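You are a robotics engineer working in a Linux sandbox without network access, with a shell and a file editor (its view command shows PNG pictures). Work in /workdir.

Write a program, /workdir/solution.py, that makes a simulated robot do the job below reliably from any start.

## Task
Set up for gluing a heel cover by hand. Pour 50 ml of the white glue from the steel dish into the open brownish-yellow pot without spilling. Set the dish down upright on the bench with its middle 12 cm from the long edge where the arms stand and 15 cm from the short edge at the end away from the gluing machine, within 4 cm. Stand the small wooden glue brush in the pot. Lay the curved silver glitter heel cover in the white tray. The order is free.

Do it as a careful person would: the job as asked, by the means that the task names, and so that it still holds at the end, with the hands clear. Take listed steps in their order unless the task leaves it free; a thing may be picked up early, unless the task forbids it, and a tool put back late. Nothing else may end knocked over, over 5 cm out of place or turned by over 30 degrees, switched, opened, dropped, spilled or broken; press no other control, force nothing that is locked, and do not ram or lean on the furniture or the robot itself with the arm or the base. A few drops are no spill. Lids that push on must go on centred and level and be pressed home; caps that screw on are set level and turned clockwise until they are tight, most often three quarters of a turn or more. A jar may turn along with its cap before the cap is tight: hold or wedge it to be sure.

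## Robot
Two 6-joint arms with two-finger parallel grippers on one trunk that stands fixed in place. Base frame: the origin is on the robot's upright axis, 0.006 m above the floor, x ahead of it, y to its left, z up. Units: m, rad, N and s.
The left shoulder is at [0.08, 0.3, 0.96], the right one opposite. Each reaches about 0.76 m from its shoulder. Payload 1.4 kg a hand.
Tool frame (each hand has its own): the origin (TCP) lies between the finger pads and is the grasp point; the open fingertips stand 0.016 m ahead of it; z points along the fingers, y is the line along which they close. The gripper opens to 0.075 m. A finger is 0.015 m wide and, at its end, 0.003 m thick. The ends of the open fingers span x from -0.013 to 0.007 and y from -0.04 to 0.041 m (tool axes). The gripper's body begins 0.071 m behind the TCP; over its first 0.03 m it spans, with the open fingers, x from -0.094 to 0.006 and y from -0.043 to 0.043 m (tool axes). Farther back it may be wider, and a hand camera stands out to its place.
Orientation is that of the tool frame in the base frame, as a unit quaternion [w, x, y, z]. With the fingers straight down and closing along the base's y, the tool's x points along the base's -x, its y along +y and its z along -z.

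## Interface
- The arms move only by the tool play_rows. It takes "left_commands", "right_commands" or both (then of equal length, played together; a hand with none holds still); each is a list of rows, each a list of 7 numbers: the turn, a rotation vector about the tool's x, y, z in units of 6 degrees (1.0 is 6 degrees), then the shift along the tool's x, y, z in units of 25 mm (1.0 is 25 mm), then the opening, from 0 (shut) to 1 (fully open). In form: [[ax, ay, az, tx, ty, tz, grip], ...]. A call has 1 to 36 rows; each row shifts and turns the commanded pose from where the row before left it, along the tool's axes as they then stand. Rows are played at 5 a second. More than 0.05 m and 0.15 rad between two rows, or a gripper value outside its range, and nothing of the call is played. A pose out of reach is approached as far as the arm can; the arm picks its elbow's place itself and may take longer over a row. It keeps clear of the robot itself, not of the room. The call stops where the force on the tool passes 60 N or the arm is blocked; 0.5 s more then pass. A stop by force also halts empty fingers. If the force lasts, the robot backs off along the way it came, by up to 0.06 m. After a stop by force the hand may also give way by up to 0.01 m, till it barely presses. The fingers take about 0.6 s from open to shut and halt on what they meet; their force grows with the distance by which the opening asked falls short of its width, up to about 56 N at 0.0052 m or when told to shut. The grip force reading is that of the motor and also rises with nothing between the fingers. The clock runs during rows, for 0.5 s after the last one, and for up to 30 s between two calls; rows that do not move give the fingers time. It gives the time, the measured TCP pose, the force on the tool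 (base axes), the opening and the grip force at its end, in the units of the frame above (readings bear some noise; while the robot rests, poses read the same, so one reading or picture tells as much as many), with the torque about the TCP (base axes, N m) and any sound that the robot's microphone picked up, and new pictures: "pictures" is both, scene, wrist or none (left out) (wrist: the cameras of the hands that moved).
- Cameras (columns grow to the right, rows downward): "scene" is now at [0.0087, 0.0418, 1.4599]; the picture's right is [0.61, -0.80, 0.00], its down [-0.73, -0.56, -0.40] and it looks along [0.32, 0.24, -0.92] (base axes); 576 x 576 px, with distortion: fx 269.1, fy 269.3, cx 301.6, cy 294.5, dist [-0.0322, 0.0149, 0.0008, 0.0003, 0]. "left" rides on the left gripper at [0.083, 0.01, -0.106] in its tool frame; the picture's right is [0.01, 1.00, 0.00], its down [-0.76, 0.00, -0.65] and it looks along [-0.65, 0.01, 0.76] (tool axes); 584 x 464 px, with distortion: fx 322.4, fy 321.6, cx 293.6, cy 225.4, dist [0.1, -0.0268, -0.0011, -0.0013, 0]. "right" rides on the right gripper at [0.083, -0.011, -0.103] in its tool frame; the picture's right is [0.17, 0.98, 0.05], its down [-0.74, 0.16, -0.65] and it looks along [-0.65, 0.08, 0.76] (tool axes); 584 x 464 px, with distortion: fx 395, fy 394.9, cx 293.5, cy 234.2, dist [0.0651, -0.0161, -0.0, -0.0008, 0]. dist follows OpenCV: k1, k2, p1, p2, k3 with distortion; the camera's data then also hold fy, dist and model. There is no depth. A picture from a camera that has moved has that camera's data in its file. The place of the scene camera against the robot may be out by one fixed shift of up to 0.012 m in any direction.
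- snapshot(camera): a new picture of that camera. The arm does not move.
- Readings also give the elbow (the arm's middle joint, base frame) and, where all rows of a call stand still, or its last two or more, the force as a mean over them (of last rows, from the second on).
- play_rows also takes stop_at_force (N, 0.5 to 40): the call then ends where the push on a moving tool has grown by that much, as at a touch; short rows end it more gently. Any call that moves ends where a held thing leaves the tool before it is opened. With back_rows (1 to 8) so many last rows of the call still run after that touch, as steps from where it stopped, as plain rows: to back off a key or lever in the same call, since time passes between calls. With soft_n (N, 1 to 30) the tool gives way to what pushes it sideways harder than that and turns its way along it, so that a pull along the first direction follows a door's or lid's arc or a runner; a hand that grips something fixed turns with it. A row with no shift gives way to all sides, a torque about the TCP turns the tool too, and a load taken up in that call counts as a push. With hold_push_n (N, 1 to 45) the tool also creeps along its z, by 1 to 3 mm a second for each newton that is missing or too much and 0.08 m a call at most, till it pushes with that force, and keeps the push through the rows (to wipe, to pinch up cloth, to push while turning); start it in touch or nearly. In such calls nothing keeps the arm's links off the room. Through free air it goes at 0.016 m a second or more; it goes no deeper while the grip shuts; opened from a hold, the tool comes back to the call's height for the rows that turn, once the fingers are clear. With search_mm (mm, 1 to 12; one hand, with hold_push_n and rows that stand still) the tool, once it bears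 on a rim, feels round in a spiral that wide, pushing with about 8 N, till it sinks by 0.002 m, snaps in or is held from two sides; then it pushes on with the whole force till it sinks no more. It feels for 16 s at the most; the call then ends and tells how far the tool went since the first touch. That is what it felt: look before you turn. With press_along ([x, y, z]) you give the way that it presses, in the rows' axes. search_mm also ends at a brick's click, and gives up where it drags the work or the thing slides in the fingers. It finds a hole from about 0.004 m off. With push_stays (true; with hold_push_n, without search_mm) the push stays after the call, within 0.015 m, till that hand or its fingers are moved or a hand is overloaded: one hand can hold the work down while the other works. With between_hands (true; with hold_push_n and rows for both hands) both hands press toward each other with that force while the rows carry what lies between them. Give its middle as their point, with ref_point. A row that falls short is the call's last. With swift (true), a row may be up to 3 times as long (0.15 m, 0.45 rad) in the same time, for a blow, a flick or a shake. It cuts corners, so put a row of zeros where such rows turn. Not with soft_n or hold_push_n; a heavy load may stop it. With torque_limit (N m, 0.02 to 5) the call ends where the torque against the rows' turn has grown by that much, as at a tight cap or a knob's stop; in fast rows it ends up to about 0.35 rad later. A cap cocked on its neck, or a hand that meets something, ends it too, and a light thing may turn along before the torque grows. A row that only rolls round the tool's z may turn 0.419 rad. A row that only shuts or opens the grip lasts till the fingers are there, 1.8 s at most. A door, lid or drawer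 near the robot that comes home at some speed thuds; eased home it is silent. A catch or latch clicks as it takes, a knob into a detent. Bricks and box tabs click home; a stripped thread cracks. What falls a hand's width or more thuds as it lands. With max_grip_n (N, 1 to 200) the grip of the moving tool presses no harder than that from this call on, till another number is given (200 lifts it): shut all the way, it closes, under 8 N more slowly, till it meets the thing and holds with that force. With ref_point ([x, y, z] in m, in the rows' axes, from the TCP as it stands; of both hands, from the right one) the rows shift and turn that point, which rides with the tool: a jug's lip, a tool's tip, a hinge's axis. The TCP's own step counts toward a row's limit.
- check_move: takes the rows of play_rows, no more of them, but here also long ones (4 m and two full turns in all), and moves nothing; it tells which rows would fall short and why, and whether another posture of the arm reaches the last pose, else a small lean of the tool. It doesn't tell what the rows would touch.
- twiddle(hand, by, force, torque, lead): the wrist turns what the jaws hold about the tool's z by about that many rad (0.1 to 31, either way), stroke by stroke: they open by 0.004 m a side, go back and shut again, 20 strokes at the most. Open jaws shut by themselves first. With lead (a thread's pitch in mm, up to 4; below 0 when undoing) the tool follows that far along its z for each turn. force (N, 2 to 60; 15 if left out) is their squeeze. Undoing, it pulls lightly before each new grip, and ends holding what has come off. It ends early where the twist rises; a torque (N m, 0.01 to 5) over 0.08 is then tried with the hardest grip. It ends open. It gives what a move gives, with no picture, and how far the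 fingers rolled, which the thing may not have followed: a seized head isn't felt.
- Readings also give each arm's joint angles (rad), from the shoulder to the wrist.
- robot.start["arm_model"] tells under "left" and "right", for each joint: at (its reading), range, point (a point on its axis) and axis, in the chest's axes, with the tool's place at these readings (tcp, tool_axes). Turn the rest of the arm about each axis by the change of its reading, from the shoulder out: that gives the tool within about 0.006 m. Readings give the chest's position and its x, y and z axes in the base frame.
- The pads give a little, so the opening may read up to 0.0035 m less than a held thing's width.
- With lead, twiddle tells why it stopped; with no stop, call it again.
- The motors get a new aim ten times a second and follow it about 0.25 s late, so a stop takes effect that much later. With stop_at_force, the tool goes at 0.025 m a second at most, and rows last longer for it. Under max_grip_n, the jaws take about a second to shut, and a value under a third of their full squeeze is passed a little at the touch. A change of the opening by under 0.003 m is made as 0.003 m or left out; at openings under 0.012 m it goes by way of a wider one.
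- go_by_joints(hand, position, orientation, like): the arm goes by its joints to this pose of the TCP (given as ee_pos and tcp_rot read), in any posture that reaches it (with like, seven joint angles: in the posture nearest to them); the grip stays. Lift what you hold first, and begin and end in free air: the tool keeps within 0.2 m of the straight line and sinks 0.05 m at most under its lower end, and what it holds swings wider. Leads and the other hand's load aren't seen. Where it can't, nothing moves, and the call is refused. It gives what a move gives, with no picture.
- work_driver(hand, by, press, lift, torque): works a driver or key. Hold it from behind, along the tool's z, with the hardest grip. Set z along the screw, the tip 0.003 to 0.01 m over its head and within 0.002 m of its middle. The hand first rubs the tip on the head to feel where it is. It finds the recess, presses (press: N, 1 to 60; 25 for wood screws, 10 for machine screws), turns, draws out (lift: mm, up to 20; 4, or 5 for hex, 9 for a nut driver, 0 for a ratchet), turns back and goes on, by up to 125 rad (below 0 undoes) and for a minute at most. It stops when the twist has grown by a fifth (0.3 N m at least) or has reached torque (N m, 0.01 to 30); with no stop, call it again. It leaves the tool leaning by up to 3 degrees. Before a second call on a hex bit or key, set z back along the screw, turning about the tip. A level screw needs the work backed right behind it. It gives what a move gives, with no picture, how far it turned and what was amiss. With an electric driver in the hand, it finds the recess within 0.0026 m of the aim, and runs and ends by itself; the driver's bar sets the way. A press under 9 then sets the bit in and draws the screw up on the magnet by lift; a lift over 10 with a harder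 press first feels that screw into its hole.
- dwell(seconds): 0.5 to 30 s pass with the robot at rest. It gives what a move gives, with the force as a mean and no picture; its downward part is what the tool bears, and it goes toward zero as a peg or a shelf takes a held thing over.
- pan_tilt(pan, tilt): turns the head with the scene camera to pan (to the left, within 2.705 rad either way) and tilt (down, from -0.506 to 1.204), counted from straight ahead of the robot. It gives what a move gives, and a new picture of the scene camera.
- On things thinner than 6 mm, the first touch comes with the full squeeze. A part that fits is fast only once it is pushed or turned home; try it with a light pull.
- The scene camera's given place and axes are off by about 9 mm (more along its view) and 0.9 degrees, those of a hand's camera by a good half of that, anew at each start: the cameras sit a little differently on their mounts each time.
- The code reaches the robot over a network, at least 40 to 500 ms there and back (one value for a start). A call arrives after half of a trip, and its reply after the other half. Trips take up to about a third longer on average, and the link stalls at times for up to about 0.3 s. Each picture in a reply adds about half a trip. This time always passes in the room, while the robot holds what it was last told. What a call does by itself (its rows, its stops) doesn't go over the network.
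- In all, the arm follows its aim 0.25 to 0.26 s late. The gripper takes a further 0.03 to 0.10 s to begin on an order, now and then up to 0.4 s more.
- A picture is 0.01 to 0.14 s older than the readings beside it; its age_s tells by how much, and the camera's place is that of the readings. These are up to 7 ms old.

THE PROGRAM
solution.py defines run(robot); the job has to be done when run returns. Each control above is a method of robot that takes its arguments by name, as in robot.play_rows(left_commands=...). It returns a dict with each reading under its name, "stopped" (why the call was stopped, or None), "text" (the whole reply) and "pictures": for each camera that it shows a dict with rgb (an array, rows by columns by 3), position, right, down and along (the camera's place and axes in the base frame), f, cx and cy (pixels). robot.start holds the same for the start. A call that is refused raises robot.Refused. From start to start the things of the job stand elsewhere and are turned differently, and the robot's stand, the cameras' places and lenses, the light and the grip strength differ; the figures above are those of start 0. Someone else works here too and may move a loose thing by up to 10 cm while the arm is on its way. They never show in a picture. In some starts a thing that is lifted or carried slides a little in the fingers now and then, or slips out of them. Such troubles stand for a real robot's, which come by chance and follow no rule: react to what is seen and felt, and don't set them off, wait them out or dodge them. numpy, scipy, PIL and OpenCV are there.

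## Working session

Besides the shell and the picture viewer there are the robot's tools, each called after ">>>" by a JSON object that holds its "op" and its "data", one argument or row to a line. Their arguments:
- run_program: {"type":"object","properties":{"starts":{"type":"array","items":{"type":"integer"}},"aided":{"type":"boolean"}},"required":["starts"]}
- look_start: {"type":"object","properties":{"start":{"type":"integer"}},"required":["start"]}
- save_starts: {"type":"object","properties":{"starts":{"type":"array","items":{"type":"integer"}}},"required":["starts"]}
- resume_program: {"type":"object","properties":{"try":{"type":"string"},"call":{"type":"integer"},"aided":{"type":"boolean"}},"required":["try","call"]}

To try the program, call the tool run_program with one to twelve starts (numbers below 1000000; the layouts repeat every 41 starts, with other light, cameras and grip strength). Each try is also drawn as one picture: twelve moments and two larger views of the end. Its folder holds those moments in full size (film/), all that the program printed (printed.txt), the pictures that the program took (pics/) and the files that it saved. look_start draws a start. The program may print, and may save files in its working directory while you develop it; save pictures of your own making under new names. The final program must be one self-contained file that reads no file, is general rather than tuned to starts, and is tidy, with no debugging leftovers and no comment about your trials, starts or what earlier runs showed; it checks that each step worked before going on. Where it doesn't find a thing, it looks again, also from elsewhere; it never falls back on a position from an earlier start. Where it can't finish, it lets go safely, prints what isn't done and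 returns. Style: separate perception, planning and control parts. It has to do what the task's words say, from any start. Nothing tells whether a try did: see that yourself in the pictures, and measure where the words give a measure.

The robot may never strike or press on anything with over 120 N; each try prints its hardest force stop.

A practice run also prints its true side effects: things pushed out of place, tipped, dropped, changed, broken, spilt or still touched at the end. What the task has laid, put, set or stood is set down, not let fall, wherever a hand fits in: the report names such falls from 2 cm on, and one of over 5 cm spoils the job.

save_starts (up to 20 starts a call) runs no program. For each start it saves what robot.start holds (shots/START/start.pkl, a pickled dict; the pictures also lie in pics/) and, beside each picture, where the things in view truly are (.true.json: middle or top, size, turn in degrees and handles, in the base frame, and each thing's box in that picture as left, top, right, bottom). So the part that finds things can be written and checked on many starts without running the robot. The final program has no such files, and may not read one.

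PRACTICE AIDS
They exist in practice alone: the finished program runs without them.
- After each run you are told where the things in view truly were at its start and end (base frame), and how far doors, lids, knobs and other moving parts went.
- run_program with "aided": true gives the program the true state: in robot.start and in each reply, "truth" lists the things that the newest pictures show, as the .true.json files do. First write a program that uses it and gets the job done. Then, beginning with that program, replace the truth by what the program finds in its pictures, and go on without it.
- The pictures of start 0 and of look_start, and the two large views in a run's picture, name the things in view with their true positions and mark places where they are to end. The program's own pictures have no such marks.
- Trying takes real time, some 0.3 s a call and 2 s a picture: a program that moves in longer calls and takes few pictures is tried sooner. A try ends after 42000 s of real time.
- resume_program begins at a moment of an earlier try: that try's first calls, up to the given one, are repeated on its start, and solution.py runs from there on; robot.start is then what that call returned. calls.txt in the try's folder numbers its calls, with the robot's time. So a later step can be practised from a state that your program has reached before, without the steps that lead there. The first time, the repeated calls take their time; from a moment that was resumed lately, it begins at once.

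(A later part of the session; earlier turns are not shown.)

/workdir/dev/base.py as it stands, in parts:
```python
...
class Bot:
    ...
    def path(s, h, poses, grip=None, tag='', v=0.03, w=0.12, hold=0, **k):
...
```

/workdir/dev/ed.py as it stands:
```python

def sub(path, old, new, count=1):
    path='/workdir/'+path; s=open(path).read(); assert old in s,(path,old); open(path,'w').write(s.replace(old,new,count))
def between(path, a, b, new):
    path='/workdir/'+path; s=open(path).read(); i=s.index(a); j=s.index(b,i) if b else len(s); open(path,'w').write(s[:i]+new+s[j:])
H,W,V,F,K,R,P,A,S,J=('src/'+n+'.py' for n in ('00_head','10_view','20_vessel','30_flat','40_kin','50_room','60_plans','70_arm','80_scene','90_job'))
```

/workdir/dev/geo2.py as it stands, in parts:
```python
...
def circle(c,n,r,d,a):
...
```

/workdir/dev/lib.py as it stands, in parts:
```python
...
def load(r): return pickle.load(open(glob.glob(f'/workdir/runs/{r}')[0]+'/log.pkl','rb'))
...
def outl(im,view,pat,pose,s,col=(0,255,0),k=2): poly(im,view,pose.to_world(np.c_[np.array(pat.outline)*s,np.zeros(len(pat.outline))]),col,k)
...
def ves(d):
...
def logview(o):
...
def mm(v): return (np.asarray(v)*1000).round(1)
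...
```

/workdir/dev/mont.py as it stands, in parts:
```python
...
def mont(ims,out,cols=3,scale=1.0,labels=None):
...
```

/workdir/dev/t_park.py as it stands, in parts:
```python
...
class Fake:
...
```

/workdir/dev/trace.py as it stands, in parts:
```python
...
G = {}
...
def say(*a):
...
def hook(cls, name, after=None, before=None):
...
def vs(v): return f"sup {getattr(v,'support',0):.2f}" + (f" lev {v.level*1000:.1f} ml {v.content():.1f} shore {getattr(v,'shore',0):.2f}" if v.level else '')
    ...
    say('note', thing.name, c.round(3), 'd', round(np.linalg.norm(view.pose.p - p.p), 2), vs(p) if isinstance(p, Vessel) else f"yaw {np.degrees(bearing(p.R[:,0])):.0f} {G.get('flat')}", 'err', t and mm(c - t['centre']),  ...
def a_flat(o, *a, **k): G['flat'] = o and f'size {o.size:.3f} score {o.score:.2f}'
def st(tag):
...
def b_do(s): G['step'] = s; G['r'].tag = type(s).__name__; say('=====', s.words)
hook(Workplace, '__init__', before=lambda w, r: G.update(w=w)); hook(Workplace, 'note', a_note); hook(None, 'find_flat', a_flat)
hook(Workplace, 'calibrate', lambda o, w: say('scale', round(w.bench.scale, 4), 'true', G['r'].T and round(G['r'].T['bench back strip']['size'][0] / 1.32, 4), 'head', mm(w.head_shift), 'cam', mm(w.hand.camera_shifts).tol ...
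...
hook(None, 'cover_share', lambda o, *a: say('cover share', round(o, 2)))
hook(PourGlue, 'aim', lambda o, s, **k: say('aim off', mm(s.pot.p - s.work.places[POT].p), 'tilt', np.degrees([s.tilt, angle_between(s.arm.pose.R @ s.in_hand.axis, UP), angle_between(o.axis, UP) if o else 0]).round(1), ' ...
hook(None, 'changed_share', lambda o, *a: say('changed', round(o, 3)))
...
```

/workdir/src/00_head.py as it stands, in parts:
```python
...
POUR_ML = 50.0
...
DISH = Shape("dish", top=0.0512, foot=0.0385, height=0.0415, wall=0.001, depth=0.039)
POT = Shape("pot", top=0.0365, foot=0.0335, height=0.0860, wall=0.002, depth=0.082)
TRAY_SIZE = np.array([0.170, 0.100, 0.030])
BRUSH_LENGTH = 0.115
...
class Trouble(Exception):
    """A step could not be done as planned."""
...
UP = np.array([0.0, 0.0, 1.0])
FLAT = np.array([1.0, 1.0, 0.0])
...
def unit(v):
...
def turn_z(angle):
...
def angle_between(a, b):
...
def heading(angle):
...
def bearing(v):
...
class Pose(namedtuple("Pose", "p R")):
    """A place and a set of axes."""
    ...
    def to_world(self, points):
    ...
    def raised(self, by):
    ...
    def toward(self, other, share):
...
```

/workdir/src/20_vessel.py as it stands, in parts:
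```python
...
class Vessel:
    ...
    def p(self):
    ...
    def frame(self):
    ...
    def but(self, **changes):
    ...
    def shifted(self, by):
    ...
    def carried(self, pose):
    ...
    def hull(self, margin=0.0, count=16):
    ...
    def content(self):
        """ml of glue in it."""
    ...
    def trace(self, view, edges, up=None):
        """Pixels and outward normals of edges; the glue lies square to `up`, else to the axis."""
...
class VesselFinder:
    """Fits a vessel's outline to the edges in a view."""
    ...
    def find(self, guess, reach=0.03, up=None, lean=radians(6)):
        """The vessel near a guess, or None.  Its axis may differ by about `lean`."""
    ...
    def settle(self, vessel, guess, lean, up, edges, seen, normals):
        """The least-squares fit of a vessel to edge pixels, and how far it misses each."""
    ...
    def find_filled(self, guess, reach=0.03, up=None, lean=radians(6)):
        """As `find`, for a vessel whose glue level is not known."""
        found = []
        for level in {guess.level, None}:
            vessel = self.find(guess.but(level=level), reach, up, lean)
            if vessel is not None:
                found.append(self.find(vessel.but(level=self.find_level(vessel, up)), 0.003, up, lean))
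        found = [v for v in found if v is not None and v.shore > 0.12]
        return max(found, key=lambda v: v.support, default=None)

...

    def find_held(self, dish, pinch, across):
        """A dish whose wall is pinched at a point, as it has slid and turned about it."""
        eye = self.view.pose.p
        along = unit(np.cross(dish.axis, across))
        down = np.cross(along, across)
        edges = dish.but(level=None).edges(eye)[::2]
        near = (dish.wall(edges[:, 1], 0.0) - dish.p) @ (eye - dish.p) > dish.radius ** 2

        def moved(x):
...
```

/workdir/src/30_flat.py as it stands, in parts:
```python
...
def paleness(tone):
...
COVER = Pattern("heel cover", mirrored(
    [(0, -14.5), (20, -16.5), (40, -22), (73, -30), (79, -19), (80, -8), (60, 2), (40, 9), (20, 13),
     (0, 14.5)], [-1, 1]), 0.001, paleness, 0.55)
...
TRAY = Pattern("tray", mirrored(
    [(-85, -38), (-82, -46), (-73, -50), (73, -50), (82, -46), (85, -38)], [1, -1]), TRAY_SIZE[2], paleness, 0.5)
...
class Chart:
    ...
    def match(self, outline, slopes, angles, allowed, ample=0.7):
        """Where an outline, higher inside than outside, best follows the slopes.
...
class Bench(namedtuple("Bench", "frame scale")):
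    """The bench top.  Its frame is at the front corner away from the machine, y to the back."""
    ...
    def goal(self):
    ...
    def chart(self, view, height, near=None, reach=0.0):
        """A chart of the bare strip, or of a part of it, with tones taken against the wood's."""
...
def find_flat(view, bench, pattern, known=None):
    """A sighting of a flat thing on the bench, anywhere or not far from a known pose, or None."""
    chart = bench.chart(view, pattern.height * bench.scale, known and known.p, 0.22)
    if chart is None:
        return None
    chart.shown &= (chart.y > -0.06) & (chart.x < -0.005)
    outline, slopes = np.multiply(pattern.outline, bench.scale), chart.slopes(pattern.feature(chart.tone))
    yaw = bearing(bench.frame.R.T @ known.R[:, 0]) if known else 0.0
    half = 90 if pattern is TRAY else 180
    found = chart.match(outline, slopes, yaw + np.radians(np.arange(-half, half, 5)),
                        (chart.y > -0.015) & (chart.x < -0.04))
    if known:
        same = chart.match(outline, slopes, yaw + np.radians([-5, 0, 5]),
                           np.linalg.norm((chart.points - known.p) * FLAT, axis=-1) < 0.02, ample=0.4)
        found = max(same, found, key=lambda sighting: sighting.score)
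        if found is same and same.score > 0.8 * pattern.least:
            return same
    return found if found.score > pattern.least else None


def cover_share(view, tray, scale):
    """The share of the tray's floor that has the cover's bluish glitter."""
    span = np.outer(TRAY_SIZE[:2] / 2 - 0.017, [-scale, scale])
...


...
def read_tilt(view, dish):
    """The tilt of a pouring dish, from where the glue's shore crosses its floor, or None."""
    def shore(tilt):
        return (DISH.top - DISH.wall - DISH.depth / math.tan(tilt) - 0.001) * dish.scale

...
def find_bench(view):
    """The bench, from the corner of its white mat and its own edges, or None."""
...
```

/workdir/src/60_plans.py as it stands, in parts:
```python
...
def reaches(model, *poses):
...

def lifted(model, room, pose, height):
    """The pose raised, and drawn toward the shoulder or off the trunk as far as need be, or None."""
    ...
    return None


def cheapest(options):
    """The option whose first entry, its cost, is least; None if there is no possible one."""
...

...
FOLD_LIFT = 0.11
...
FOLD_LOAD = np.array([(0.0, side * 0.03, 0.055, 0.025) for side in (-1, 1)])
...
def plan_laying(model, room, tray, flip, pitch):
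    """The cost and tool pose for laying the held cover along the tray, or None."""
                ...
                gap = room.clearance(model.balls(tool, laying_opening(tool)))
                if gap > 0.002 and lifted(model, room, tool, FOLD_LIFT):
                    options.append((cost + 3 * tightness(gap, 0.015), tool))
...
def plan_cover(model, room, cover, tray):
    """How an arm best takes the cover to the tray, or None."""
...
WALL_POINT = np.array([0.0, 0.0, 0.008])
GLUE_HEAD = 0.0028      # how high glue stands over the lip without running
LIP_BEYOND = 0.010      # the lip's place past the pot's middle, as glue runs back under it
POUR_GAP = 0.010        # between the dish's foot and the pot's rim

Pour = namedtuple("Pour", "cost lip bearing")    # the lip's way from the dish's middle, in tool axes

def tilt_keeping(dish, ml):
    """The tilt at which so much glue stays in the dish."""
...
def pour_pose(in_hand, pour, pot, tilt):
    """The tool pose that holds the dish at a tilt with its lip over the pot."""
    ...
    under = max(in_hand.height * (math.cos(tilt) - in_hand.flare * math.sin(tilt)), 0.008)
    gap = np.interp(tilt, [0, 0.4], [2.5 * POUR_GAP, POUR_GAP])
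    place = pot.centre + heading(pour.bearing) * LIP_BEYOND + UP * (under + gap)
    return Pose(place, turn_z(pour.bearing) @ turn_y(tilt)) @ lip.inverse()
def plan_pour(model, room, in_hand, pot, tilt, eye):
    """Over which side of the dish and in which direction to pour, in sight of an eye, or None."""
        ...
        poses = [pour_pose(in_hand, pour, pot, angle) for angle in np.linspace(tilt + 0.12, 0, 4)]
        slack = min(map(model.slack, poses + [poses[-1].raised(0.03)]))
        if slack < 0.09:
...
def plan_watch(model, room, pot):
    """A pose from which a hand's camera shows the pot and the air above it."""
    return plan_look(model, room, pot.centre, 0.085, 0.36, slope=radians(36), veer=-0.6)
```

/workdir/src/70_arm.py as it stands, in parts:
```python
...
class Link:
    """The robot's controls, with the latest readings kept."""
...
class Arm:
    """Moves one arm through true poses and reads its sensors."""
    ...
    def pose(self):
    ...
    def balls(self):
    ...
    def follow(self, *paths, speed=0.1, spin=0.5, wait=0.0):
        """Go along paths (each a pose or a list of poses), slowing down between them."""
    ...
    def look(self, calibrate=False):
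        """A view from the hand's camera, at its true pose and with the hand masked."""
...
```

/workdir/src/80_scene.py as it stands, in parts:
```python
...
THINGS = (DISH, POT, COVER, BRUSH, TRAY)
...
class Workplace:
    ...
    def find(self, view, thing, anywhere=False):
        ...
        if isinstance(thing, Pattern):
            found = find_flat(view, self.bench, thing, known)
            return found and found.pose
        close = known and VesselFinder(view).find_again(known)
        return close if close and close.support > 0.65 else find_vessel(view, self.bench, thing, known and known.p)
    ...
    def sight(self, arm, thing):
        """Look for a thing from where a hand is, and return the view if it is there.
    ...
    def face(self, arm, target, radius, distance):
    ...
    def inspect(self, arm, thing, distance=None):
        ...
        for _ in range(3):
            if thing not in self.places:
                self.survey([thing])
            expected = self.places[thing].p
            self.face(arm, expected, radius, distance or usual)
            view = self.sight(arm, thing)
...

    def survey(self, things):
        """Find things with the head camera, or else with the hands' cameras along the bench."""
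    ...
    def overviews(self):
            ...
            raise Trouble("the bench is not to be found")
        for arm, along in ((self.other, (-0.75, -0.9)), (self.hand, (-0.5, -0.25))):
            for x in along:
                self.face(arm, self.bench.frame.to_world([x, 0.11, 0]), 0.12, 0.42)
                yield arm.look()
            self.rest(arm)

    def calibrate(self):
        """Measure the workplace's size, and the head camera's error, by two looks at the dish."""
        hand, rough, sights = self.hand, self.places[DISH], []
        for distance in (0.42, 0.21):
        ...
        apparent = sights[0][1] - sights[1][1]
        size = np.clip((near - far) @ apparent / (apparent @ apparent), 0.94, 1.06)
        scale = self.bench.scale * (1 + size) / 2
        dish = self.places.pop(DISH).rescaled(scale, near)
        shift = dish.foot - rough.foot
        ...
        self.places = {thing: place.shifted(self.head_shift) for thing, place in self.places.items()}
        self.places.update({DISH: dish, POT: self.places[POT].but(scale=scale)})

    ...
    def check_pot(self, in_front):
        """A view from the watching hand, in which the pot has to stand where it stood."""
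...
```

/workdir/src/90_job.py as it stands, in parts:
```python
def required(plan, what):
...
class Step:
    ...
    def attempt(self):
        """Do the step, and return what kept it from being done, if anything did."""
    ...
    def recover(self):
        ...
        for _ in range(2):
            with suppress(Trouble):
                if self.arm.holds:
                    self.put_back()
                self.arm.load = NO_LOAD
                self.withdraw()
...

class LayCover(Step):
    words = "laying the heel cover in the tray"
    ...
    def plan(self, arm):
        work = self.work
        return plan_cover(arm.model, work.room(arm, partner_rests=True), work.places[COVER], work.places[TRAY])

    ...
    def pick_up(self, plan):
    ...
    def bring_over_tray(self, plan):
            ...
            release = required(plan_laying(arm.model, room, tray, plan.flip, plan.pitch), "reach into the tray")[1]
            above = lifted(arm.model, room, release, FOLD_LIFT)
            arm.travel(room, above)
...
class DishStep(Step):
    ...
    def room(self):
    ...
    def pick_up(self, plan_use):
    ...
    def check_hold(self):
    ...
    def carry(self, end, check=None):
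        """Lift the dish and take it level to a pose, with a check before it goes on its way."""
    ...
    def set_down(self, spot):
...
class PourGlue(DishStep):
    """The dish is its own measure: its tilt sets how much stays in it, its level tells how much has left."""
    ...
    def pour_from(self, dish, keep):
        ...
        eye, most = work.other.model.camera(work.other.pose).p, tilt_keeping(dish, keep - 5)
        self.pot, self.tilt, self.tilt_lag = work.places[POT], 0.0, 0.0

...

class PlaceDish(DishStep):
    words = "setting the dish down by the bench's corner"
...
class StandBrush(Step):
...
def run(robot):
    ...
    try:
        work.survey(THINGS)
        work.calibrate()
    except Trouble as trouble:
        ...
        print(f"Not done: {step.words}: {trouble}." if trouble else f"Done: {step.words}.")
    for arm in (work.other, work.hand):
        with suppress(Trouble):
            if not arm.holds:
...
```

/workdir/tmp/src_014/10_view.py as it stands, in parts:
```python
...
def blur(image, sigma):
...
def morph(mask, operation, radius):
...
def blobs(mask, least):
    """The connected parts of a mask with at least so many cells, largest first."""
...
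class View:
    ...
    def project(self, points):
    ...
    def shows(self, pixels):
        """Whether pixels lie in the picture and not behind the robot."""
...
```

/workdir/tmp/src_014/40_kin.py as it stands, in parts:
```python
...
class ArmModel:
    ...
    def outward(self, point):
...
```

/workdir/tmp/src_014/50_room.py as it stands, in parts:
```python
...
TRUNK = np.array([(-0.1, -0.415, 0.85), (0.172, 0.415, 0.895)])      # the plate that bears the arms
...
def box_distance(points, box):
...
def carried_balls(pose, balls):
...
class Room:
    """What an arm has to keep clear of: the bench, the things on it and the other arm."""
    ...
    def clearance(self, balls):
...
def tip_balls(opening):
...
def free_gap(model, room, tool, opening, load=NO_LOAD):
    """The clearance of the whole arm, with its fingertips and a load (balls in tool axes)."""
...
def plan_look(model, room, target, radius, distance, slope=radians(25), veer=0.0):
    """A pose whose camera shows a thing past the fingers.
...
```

```bash
cd /workdir/dev && export OMP_NUM_THREADS=1; python - <<'E'
from ed import *
sub(F,'DISH.depth / math.tan(tilt) - 0.001)','DISH.depth / math.tan(tilt) - GLUE_HEAD * 0.7)')
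sub(P,"GLUE_HEAD = 0.0028      # how high glue stands over the lip without running\n","")
sub(H,"TRAY_SIZE =","GLUE_HEAD = 0.0028      # how high glue stands over a lip without running\nTRAY_SIZE =")
sub(P,'''    gap = np.interp(tilt, [0, 0.4], [2.5 * POUR_GAP, POUR_GAP])
    place = pot.centre + heading(pour.bearing) * LIP_BEYOND + UP * (under + gap)''','''    place = pot.centre + heading(pour.bearing) * LIP_BEYOND + UP * (under + POUR_GAP)''')
sub(P,"POUR_GAP = 0.010        # between the dish's foot and the pot's rim\n","POUR_GAP = 0.010        # between the dish's foot and the pot's rim\nUNAIMED_RISE = 0.02     # so much higher it stays till it has been seen beside the pot\n")
sub(P,"poses + [poses[-1].raised(0.03)]","poses + [poses[-1].raised(UNAIMED_RISE + 0.025)]")
sub(P,"plan_look(model, room, pot.centre, 0.085, 0.36,","plan_look(model, room, pot.centre + UP * 0.03, 0.105, 0.35,")
between(J,"        self.pot, self.tilt, self.tilt_lag","class PlaceDish",'''        self.pot, self.tilt, self.tilt_error = work.places[POT], 0.0, 0.0

        def plan(in_hand):
            return plan_pour(arm.model, self.room(), in_hand, self.pot, most, eye)

        self.pick_up(plan)
        self.pour = required(plan(self.in_hand), "pour from the dish")
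        self.carry(pour_pose(self.in_hand, self.pour, self.pot, 0.0).raised(UNAIMED_RISE), self.check_hold)
        arm.settle()
        self.check_hold()
        try:
            self.line_up(tilt_keeping(dish, dish.content() + 25))
            self.meter(dish, keep)
        finally:
            if arm.holds:
                self.tip(0.0, spin=0.3, wait=2.0)
        self.set_down(work.bench.goal)

    def line_up(self, tilt):
        """Bring the lip over the pot, at a tilt at which nothing runs yet."""
        self.tip(tilt, spin=0.15, rise=UNAIMED_RISE)
        self.arm.settle()
        if not self.aim(reach=0.045, trust=1.0):
            raise Trouble("the dish doesn't show beside the pot")
        self.tip(tilt, spin=0.15)
        self.arm.settle()
        self.aim()

    def meter(self, dish, keep):
        missing, self.tipped = POUR_ML - self.poured, True
        for spare in [ml for ml in (32, 18, 8) if ml < missing - 5] + [3, 0]:
            opening = self.arm.opening
            tilt = angle_between(self.arm.pose.R @ self.in_hand.axis, UP) + self.tilt_error
            self.tip(self.tilt + max(tilt_keeping(dish, keep + spare) - tilt, 0), spin=0.06, wait=1.0 if spare else 3.0)
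            self.poured = POUR_ML - spare
            if opening - self.arm.opening > 0.0006:
                self.check_hold()
            self.aim()

    def tip(self, tilt, spin, wait=0.0, rise=0.0):
        tilts, self.tilt = np.linspace(self.tilt, tilt, 10)[1:], tilt
        self.arm.follow([pour_pose(self.in_hand, self.pour, self.pot, angle).raised(rise) for angle in tilts],
                        speed=0.04, spin=spin, wait=wait)

    def aim(self, reach=0.03, trust=0.6):
        """See the dish and the pot in one picture and learn the arm's errors; return whether the dish shows."""
        pot, dish = self.work.places[POT], self.in_hand.carried(self.arm.pose)
        expected = dish.shifted(pot.p - self.pot.p).but(level=None)
        view = self.work.check_pot(expected.hull(0.006))
        seen = VesselFinder(view).find_best(expected, reach)
        if seen is None or seen.support < 0.65:
            return False
        self.pot = self.pot.shifted(trust * (expected.p - seen.p))
        tilt = angle_between(dish.axis, UP)
        read = tilt > radians(31) and read_tilt(view, seen.but(axis=dish.axis))
        if read:
            self.tilt_error += 0.5 * np.clip(read - tilt - self.tilt_error, -0.07, 0.07)
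        return True


''')
between(V,"        found = []\n        for rise in","    def find_held",'''        found = self.find_best(known.but(level=None), 0.03, UP)       # in a flat view the outline depends on the height
        return found and found.but(level=known.level)

    def find_best(self, guess, reach, doubt=None):
        """As `find`, from several guesses along a direction: by default, the line of sight."""
        found = []
        doubt = unit(guess.p - self.view.pose.p) if doubt is None else doubt
        for thirds in (0, -1, 1, -2, 2):
            vessel = self.find(guess.shifted(doubt * reach * thirds / 3), reach)
            if vessel and np.linalg.norm(vessel.p - guess.p) < 1.5 * reach:
                found.append(vessel)
                if vessel.support > 0.85:
                    break
        return max(found, key=lambda v: v.support, default=None)

''')
sub('dev/trace.py',"angle_between(o.axis, UP) if o else 0]).round(1), 'lag', mm(s.arm.pose.p - s.arm.goal.p), o and vs(o)))","G.pop('read', 0) or 0, s.tilt_error]).round(1), 'lag', mm(s.arm.pose.p - s.arm.goal.p), G.get('best')))\nhook(None, 'read_tilt', lambda o, *a: G.update(read=o)); hook(VesselFinder, 'find_best', lambda o, *a: G.update(best=o and vs(o)))")
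E
cat > /tmp/a.py <<'E'
import sys; sys.path.insert(0,'/workdir/dev')
from lib import *
ims=[];lab=[]
for r,I in (('018_start29',(3,4,5)),('018_start16',(10,64,68))):
    L=load(r)
    for i in I:
        o=L[i][1]; v=logview(o); b=Bench(Pose(*o['bench'][0]),o['bench'][1]) if o['bench'] else find_bench(v)
        im=v.rgb[...,::-1].copy(); cv2.drawContours(im,cv2.findContours(v.hidden,0,1)[0],-1,(0,0,255),1)
        pat=TRAY if i<20 else COVER
        f=find_flat(v,b,pat._replace(least=0)); outl(im,v,pat,f.pose,b.scale*f.size,k=1)
        ims.append(cv2.resize(im,(576,im.shape[0]*576//im.shape[1]))[-457:]); lab.append(f'{r[9:]}:{i} {f.score:.2f}')
mont(ims,'/workdir/tmp/a.png',3,1.0,lab)
E
python /tmp/a.py
```

```text
(no output)
```

View /workdir/tmp/a.png

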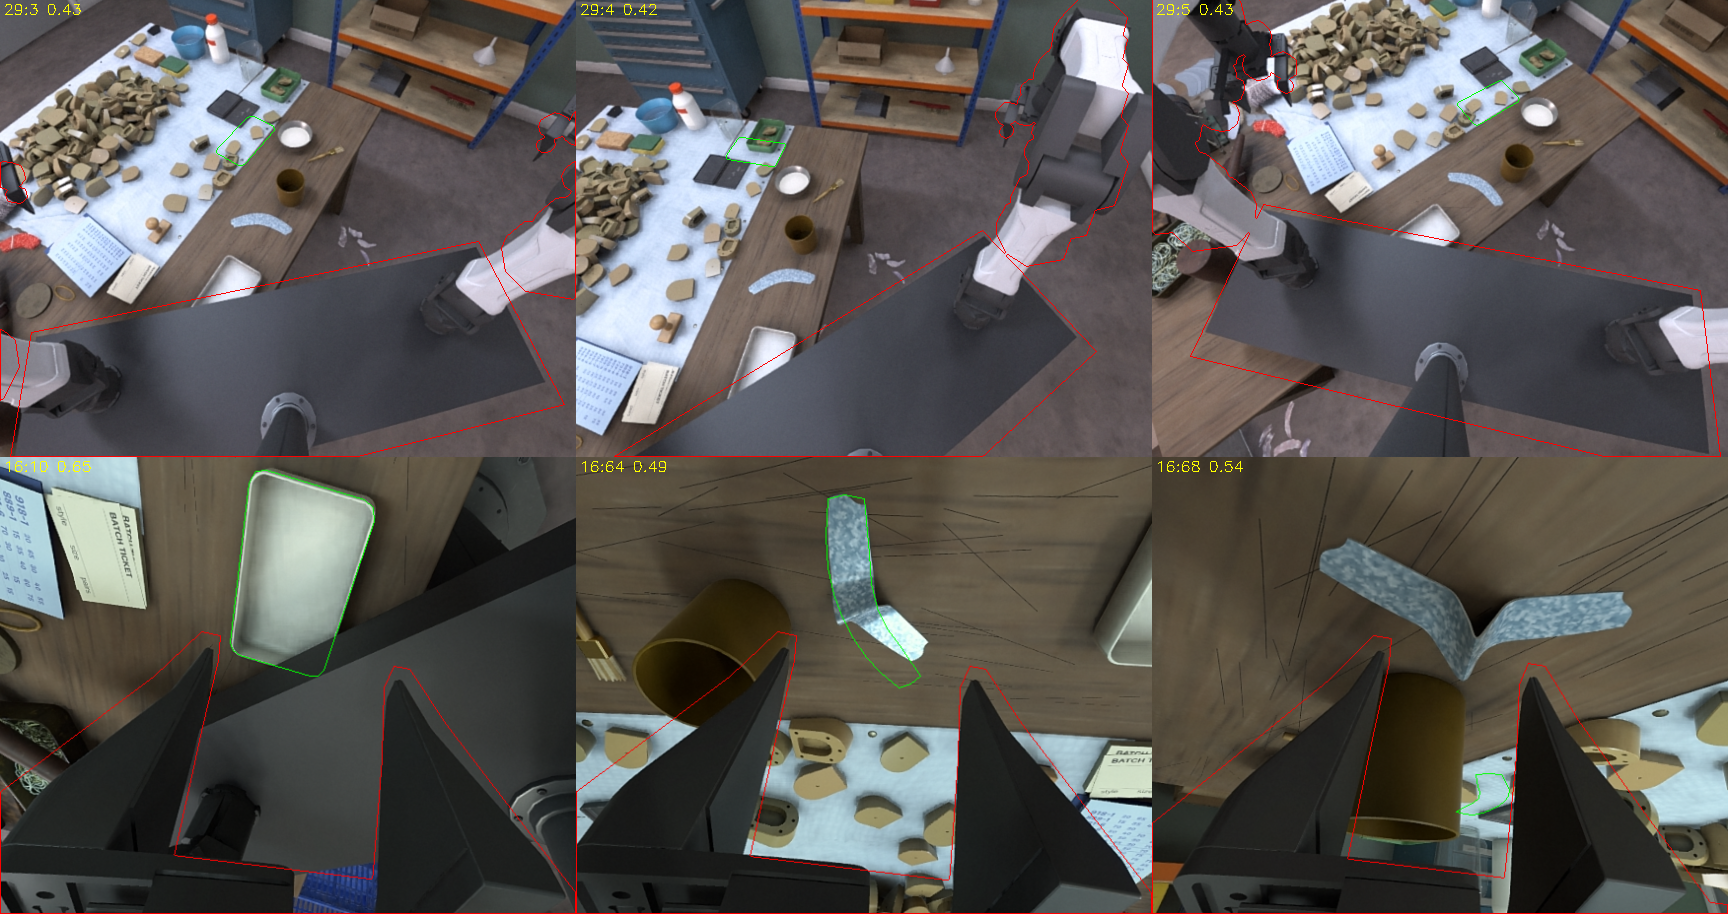

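```bash
cd /workdir/dev && export OMP_NUM_THREADS=1; cat > /tmp/a.py <<'E'
import sys; sys.path.insert(0,'/workdir/dev')
from lib import *
from t_park import Fake
L=load('018_start16'); o=L[26][1]; link=Link(Fake(L[0][1])); h=Arm(link,'right').model; l=Arm(link,'left').model
b=Bench(Pose(*o['bench'][0]),o['bench'][1]); P={t:(ves(o['places'][t.name]) if isinstance(t,Shape) else Pose(*o['places'][t.name])) for t in THINGS}
h.droop=np.radians([-2.5,-.5,0]); h.offset=np.array([0,0,-.0087])
room=Room(b,P,l.balls(Pose(*o['tools']['left']),.075)); p=plan_cover(h,room,P[COVER],P[TRAY]); print(p.cost,p.flip,p.pitch)
c,rel=plan_laying(h,room,P[TRAY],p.flip,p.pitch); ab=lifted(h,room,rel,FOLD_LIFT); print(rel,ab.p)
for x in carried_balls(ab,np.vstack([tip_balls(.003),FOLD_LOAD])): print(x,room.clearance(x[None]),box_distance(x[:3],TRUNK)-x[3])
E
python /tmp/a.py; ls ../runs/018_start16/film
```

```text
2.3482111571315976 3.141592653589793 -0.17
Pose(p=array([0.2349, 0.1189, 0.7901]), R=array([[-0.6881, -0.6306, -0.3589],
       [-0.7081,  0.6916,  0.1426],
       [ 0.1583,  0.3523, -0.9224]])) [0.2222 0.0885 0.9001]
[0.2228 0.0862 0.893  0.01  ] 0.040848555109272496 0.040848555109272496
[0.2172 0.0925 0.8961 0.01  ] 0.03518782217769199 0.03518782217769199
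[0.2213 0.0756 0.8388 0.025 ] 0.025597553988746337 0.025597553988746337
[0.1835 0.1171 0.8599 0.025 ] -0.013494284834799676 -0.013494284834799676
00_0s.png
01_26s.png
02_52s.png
03_81s.png
04_103s.png
05_136s.png
06_165s.png
07_206s.png
08_257s.png
09_320s.png
10_399s.png
11_494s.png
```

View /workdir/runs/018_start16/film.png

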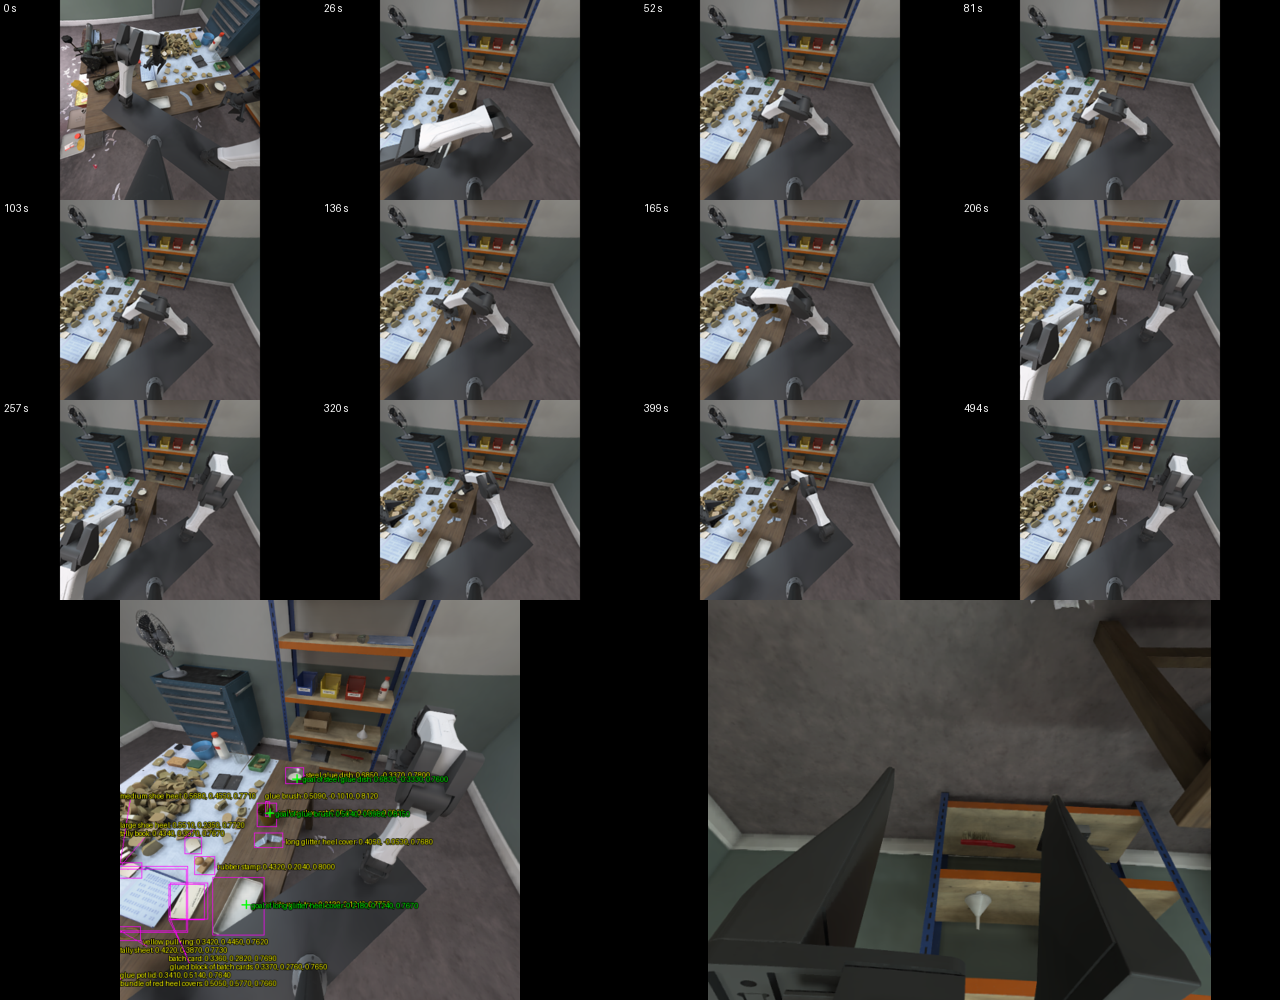

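```bash
cd /workdir/dev && export OMP_NUM_THREADS=1; python - <<'E'
from ed import *
between(P,'def lifted','def cheapest','''def lifted(model, room, pose, height, load=None):
    """The pose raised, and drawn toward the shoulder or off the trunk as far as need be, or None."""
    inward = -heading(model.outward(pose.p))
    for nearer, ahead in ((0, 0), (0.15, 0), (0.3, 0), (0, 0.3), (0.3, 0.3), (0, 0.6), (0.5, 0.5)):
        option = pose.shifted((UP + inward * nearer + heading(0) * ahead) * height)
        if reaches(model, option) and (load is None or free_gap(model, room, option, 0.01, load) > 0) \\
                and all(room.clearance(model.balls(pose.toward(option, share), 0.01)) > 0.006 for share in (0.5, 1)):
            return option
    return None


''')
sub(P,'and lifted(model, room, tool, FOLD_LIFT):','and lifted(model, room, tool, FOLD_LIFT, FOLD_LOAD):')
sub(J,'lifted(arm.model, room, release, FOLD_LIFT)','lifted(arm.model, room, release, FOLD_LIFT, FOLD_LOAD)')
between(F,'    found = chart.match(outline, slopes, yaw + np.radians(np.arange(-half','def cover_share','''    likely = (chart.y > -0.015) * (chart.x < -0.04) * np.where(chart.y < bench.strip - 0.02, 1.0, 0.5)
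    found = chart.match(outline, slopes, yaw + np.radians(np.arange(-half, half, 5)), likely,
                        ample=0.45 if pattern is TRAY else 0.7)     # the trunk may hide half of the tray
    least = pattern.least
    if known:
        same = chart.match(outline, slopes, yaw + np.radians([-5, 0, 5]),
                           np.linalg.norm((chart.points - known.p) * FLAT, axis=-1) < 0.02, ample=0.4)
        if same.score >= found.score:
            found, least = same, 0.8 * least
    pose = found.pose if found.score > least else None
    return pattern is COVER and found.score < 0.7 and find_creased(chart, bench, yaw) or pose


def find_creased(chart, bench, yaw):
    """The pose of a cover that doesn't lie flat, from the two ends of its pale patch, or None."""
    pale = morph(chart.shown & (blur(paleness(chart.tone), 1.0) > 0.3), cv2.MORPH_CLOSE, 2)
    for patch in blobs(pale, 0.0015 / chart.cell ** 2):
        points = np.c_[chart.x[patch], chart.y[patch], np.zeros(patch.sum())]
        middle = points.mean(0)
        _, spread, axes = np.linalg.svd(points - middle, full_matrices=False)
        along = (points - middle) @ axes[0] * np.sign(axes[0] @ heading(yaw))
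        ends = [points[abs(along - at) < 0.008] for at in (-0.032, 0.032)]
        if len(points) * chart.cell ** 2 < 0.0065 and 0 < middle[1] < bench.strip and spread[0] > 1.7 * spread[1] \\
                and min(map(len, ends)) > 10:
            first, last = (end.mean(0) for end in ends)
            return chart.frame @ Pose((first + last) / 2, turn_z(bearing(last - first)))
    return None


''')
sub(F,'"""A sighting of a flat thing on the bench,','"""The pose of a flat thing on the bench,')
sub(S,'''            found = find_flat(view, self.bench, thing, known)
            return found and found.pose
''','''            return find_flat(view, self.bench, thing, known)
''')
sub(S,'''            if thing not in self.places:
                self.survey([thing])
            expected = self.places[thing].p
''','''            expected = self.locate(thing).p
''')
sub(S,'''    def survey(self, things):''','''    def locate(self, thing):
        if thing not in self.places:
            self.survey([thing])
        return self.places[thing]

    def survey(self, things):''')
sub(S,'''                self.face(arm, self.bench.frame.to_world([x, 0.11, 0]), 0.12, 0.42)
                yield arm.look()
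''','''                with suppress(Trouble):
                    self.face(arm, self.bench.frame.to_world([x, 0.13, 0]), 0.06, 0.42)
                yield arm.look()
''')
sub(S,'(self.other, (-0.75, -0.9))','(self.other, (-0.65, -0.8))')
sub(S,'''        hand, rough, sights = self.hand, self.places[DISH], []''','''        hand, rough, pot, sights = self.hand, self.locate(DISH), self.locate(POT), []''')
sub(S,'''        size = np.clip((near - far) @ apparent / (apparent @ apparent), 0.94, 1.06)
        scale = self.bench.scale * (1 + size) / 2
''','''        size = np.clip((near - far) @ apparent / (apparent @ apparent), 0.95, 1.05)
        weight = 0.4 if np.linalg.norm(near - far - apparent) < 0.035 else 0.0      # else it was moved meanwhile
        scale = self.bench.scale * size ** weight
''')
sub(S,'POT: self.places[POT].but(scale=scale)','POT: pot.shifted(self.head_shift).but(scale=scale)')
sub(J,'''        return plan_cover(arm.model, work.room(arm, partner_rests=True), work.places[COVER], work.places[TRAY])''','''        cover, tray = work.locate(COVER), work.locate(TRAY)
        return plan_cover(arm.model, work.room(arm, partner_rests=True), cover, tray)''')
sub(J,'''class LayCover(Step):''','''class LookRound(Step):
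    words = "finding the bench, the dish and the pot"
    tries = 3

    def do(self):
        with suppress(Trouble):     # what is missing is looked for again when it is needed
            self.work.survey(THINGS)
        self.work.calibrate()

    def recover(self):
        """The hands are empty and clear of the bench."""


class LayCover(Step):''')
between(J,'    try:\n        work.survey(THINGS)','    for arm in (work.other, work.hand):\n        with','''    lost = LookRound(work).attempt()
    for step in (LayCover(work), PourGlue(work), PlaceDish(work), StandBrush(work)):
        trouble = lost or ("a hand is not free" if work.hand.holds or work.other.holds else step.attempt())
        print(f"Not done: {step.words}: {trouble}." if trouble else f"Done: {step.words}.")
''')
sub('dev/trace.py',"def a_flat(o, *a, **k): G['flat'] = o and f'size {o.size:.3f} score {o.score:.2f}'","def a_flat(o, *a, **k): G['flat'] = G.get('flat', '')[-10:] + f' {o.size:.2f}/{o.score:.2f}'")
sub('dev/trace.py',"hook(None, 'find_flat', a_flat)","hook(Chart, 'match', a_flat); hook(None, 'find_creased', lambda o, *a: say('creased', o and o.p))")
E
cat > /tmp/a.py <<'E'
import sys; sys.path.insert(0,'/workdir/dev')
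from lib import *
ims=[];lab=[]
for r,I in (('018_start29',(3,4,5)),('018_start16',(64,68,86,96,100,111,154,157))):
    L=load(r)
    for i in I:
        o=L[i][1]; v=logview(o); b=Bench(Pose(*o['bench'][0]),o['bench'][1]) if o['bench'] else find_bench(v)
        im=v.rgb[...,::-1].copy()
        pat=TRAY if i<20 else COVER
        f=find_flat(v,b,pat,None if i<20 else Pose(*o['places'][pat.name]))
        if f:
            outl(im,v,pat,f,b.scale,k=1)
            for x in (-.03,.03): cv2.circle(im,tuple(v.project(f.to_world([x,-.003,0])).astype(int)),4,(0,0,255),-1)
        ims.append(cv2.resize(im,(576,im.shape[0]*576//im.shape[1]))[-457:]); lab.append(f'{r[9:]}:{i}')
mont(ims,'/workdir/tmp/a.png',4,.7,lab)
E
python /tmp/a.py; python t_plan.py cover | awk -F"'" '{ if ($2+0>1 && $4+0>1 || /None|NONE/) print }';  python t_plan.py dish | cut -c1-110; cat t_scene.py
```

```text
7  ['1.34 pitch 10 -10 lean 0 gap 13.1 z 18', '1.63 pitch 0 -10 lean 7 gap 11.6 z 18'] 1.9s
16  ['2.30 pitch 10 9 lean -28 gap 10.8 z 11', '2.17 pitch 10 9 lean 21 gap 12.4 z 18'] 3.0s
26  ['1.31 pitch 10 -10 lean 0 gap 13.8 z 18', '1.17 pitch 10 39 lean -7 gap 15.6 z 4'] 1.1s
29  ['2.32 pitch 19 26 lean -28 gap 12.4 z 11', '2.58 pitch -10 -9 lean 21 gap 9.2 z 18'] 3.6s
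0  eye 0.37 57 107 goal 0.65 cost 1.43 lean 33 side -154 pour 1.02 150 aside 50 off 0.00 4.8s
1  eye 0.37 57 104 goal 0.57 cost 1.45 lean 26 side -168 pour 1.18 165 aside 67 off 0.00 3.6s
2  eye 0.37 57 107 goal 0.63 cost 1.57 lean 33 side -139 pour 1.16 165 aside 51 off 0.00 5.8s
3  eye 0.37 57 111 goal 0.73 cost 2.45 lean 51 side -127 pour 0.84 135 aside 34 off 0.01 1.2s
4  eye 0.37 57 99 goal 0.59 cost 1.54 lean 42 side -96 pour 0.99 135 aside 34 off 0.00 4.4s
5  eye 0.37 57 113 goal 0.69 cost 1.90 lean 42 side -141 pour 1.17 150 aside 34 off 0.00 2.8s
6  eye 0.37 57 99 goal 0.60 cost 1.38 lean 26 side -138 pour 1.10 180 aside 67 off 0.00 3.5s
7  eye 0.37 57 107 goal 0.64 cost 1.48 lean 33 side -139 pour 1.07 150 aside 67 off 0.00 5.0s
8  eye 0.37 57 106 goal 0.60 cost 1.45 lean 26 side -138 pour 1.18 165 aside 67 off 0.00 4.4s
9  eye 0.37 57 109 goal 0.60 cost 1.67 lean 42 side -141 pour 1.13 165 aside 34 off 0.00 5.0s
10  eye 0.37 57 105 goal 0.61 cost 1.80 lean 33 side -124 pour 1.39 150 aside 51 off 0.00 3.9s
11  eye 0.37 57 108 goal 0.66 cost 1.46 lean 33 side -154 pour 1.06 150 aside 67 off 0.00 5.0s
12  eye 0.37 57 105 goal 0.57 cost 1.45 lean 26 side -168 pour 1.18 165 aside 67 off 0.00 3.1s
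13  eye 0.37 57 105 goal 0.62 cost 1.45 lean 26 side -153 pour 1.18 165 aside 67 off 0.00 4.3s
14  eye 0.37 57 109 goal 0.64 cost 1.65 lean 33 side -124 pour 1.24 150 aside 51 off 0.00 3.7s
15  eye 0.37 57 109 goal 0.67 cost 1.59 lean 42 side -126 pour 1.05 165 aside 34 off 0.00 3.6s
16  eye 0.37 57 103 goal 0.62 cost 1.45 lean 26 side -153 pour 1.18 165 aside 67 off 0.00 5.6s
17  eye 0.37 57 108 goal 0.65 cost 1.83 lean 42 side -126 pour 1.29 150 aside 51 off 0.00 3.5s
18  eye 0.37 57 105 goal 0.61 cost 1.32 lean 26 side -138 pour 1.05 180 aside 67 off 0.00 4.1s
19  eye 0.37 57 104 goal 0.64 cost 1.60 lean 42 side -156 pour 1.06 135 aside 34 off 0.00 5.2s
20  eye 0.37 57 100 goal 0.55 cost 1.39 lean 33 side -139 pour 0.98 180 aside 50 off 0.00 4.6s
21  eye 0.37 57 102 goal 0.61 cost 1.54 lean 42 side -111 pour 0.99 135 aside 34 off 0.00 3.5s
22  eye 0.37 57 89 goal 0.31 cost 1.93 lean 20 side -167 pour 1.79 180 aside 67 off 0.00 2.4s
23  eye 0.37 57 113 goal 0.70 cost 2.37 lean 42 side -141 pour 1.13 150 aside 51 off 0.01 3.0s
24  eye 0.37 57 100 goal 0.61 cost 1.59 lean 42 side -126 pour 1.04 135 aside 34 off 0.00 3.6s
25  eye 0.37 57 110 goal 0.67 cost 1.47 lean 42 side -126 pour 0.92 150 aside 34 off 0.00 4.0s
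26  eye 0.37 57 110 goal 0.64 cost 1.46 lean 42 side -111 pour 0.92 150 aside 34 off 0.00 3.7s
27  eye 0.37 57 111 goal 0.64 cost 1.42 lean 33 side -139 pour 1.01 150 aside 51 off 0.00 5.7s
28  eye 0.37 57 91 goal 0.34 cost 1.86 lean 17 side -165 pour 1.86 165 aside 67 off 0.00 2.8s
29  eye 0.37 57 98 goal 0.60 cost 1.35 lean 20 side -167 pour 1.21 180 aside 67 off 0.00 2.5s
30  eye 0.37 57 109 goal 0.61 cost 1.51 lean 26 side -168 pour 1.24 165 aside 67 off 0.00 4.2s
31  eye 0.37 57 105 goal 0.60 cost 1.43 lean 33 side -139 pour 1.03 180 aside 51 off 0.00 4.5s
32  eye 0.37 57 102 goal 0.54 cost 1.32 lean 26 side -168 pour 1.05 180 aside 67 off 0.00 4.4s
33  eye 0.37 57 106 goal 0.59 cost 1.45 lean 26 side 177 pour 1.18 165 aside 67 off 0.00 4.4s
34  eye 0.37 57 102 goal 0.56 cost 1.32 lean 26 side 177 pour 1.05 180 aside 67 off 0.00 5.3s
35  eye 0.37 57 104 goal 0.58 cost 1.34 lean 26 side -138 pour 1.06 180 aside 67 off 0.00 3.7s
36  eye 0.37 57 101 goal 0.61 cost 1.47 lean 26 side -168 pour 1.19 165 aside 67 off 0.00 4.2s
37  eye 0.37 57 115 goal 0.73 cost 2.56 lean 51 side -127 pour 0.97 135 aside 34 off 0.01 0.9s
38  eye 0.37 57 97 goal 0.61 cost 1.42 lean 33 side -124 pour 1.01 135 aside 51 off 0.00 2.8s
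39  eye 0.37 57 98 goal 0.59 cost 1.40 lean 26 side -108 pour 1.10 180 aside 50 off 0.00 2.2s
from lib import *
def views():
    for d in sorted(glob.glob('/workdir/runs/*/log.pkl')):
        s=int(d.split('start')[1].split('/')[0]); L=pickle.load(open(d,'rb'))
        o=[o for t,o in L if t in('scene','survey') and 'scene' in (o.get('pictures') or {})]
        if o: yield d.split('/')[3],s,o[0]['pictures']['scene']
    if len(sys.argv)>1:
      for s in range(40): yield 'shot',s,pickle.load(open(f'../shots/{s}/start.pkl','rb'))['pictures']['scene']
for n,s,p in views():
    T=truth(s); tb=true_bench(s); v=View(p); v.hide(box_corners(TRUNK))
    if not v.shows(v.project(tb.frame.to_world([(0,0,0),(0,.4,0)]))).all(): continue
    b=find_bench(v)
    if b is None: print(n,s,'none'); continue
    def err(p,q): return (v.at_height(p,q[2])-q)[:2]
    out=f'{n} {s} s {b.scale/tb.scale:.3f} yaw {np.degrees(b.frame.gap(tb.frame)[1]):.1f}'; e0=err(b.frame.p,tb.frame.p)
    for sh,nm in ((DISH,'steel glue dish'),(POT,'yellow glue pot')):
        x=find_vessel(v,b,sh); out+=f' {nm[-4:]} '+(f"{((err(x.centre,T[nm]['centre']+UP*x.height/2)-e0)*1000).round()} {x.support:.2f}" if x else 'NONE')
    for pat,nm in ((COVER,'long glitter heel cover'),(BRUSH,'glue brush'),(TRAY,'white work tray')):
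        f=find_flat(v,b,pat); out+=f" {nm[-5:]} {np.linalg.norm(err(f.pose.p,T[nm]['centre'])-e0)*1000:.0f} {f.score:.2f}"
    print(out)
```

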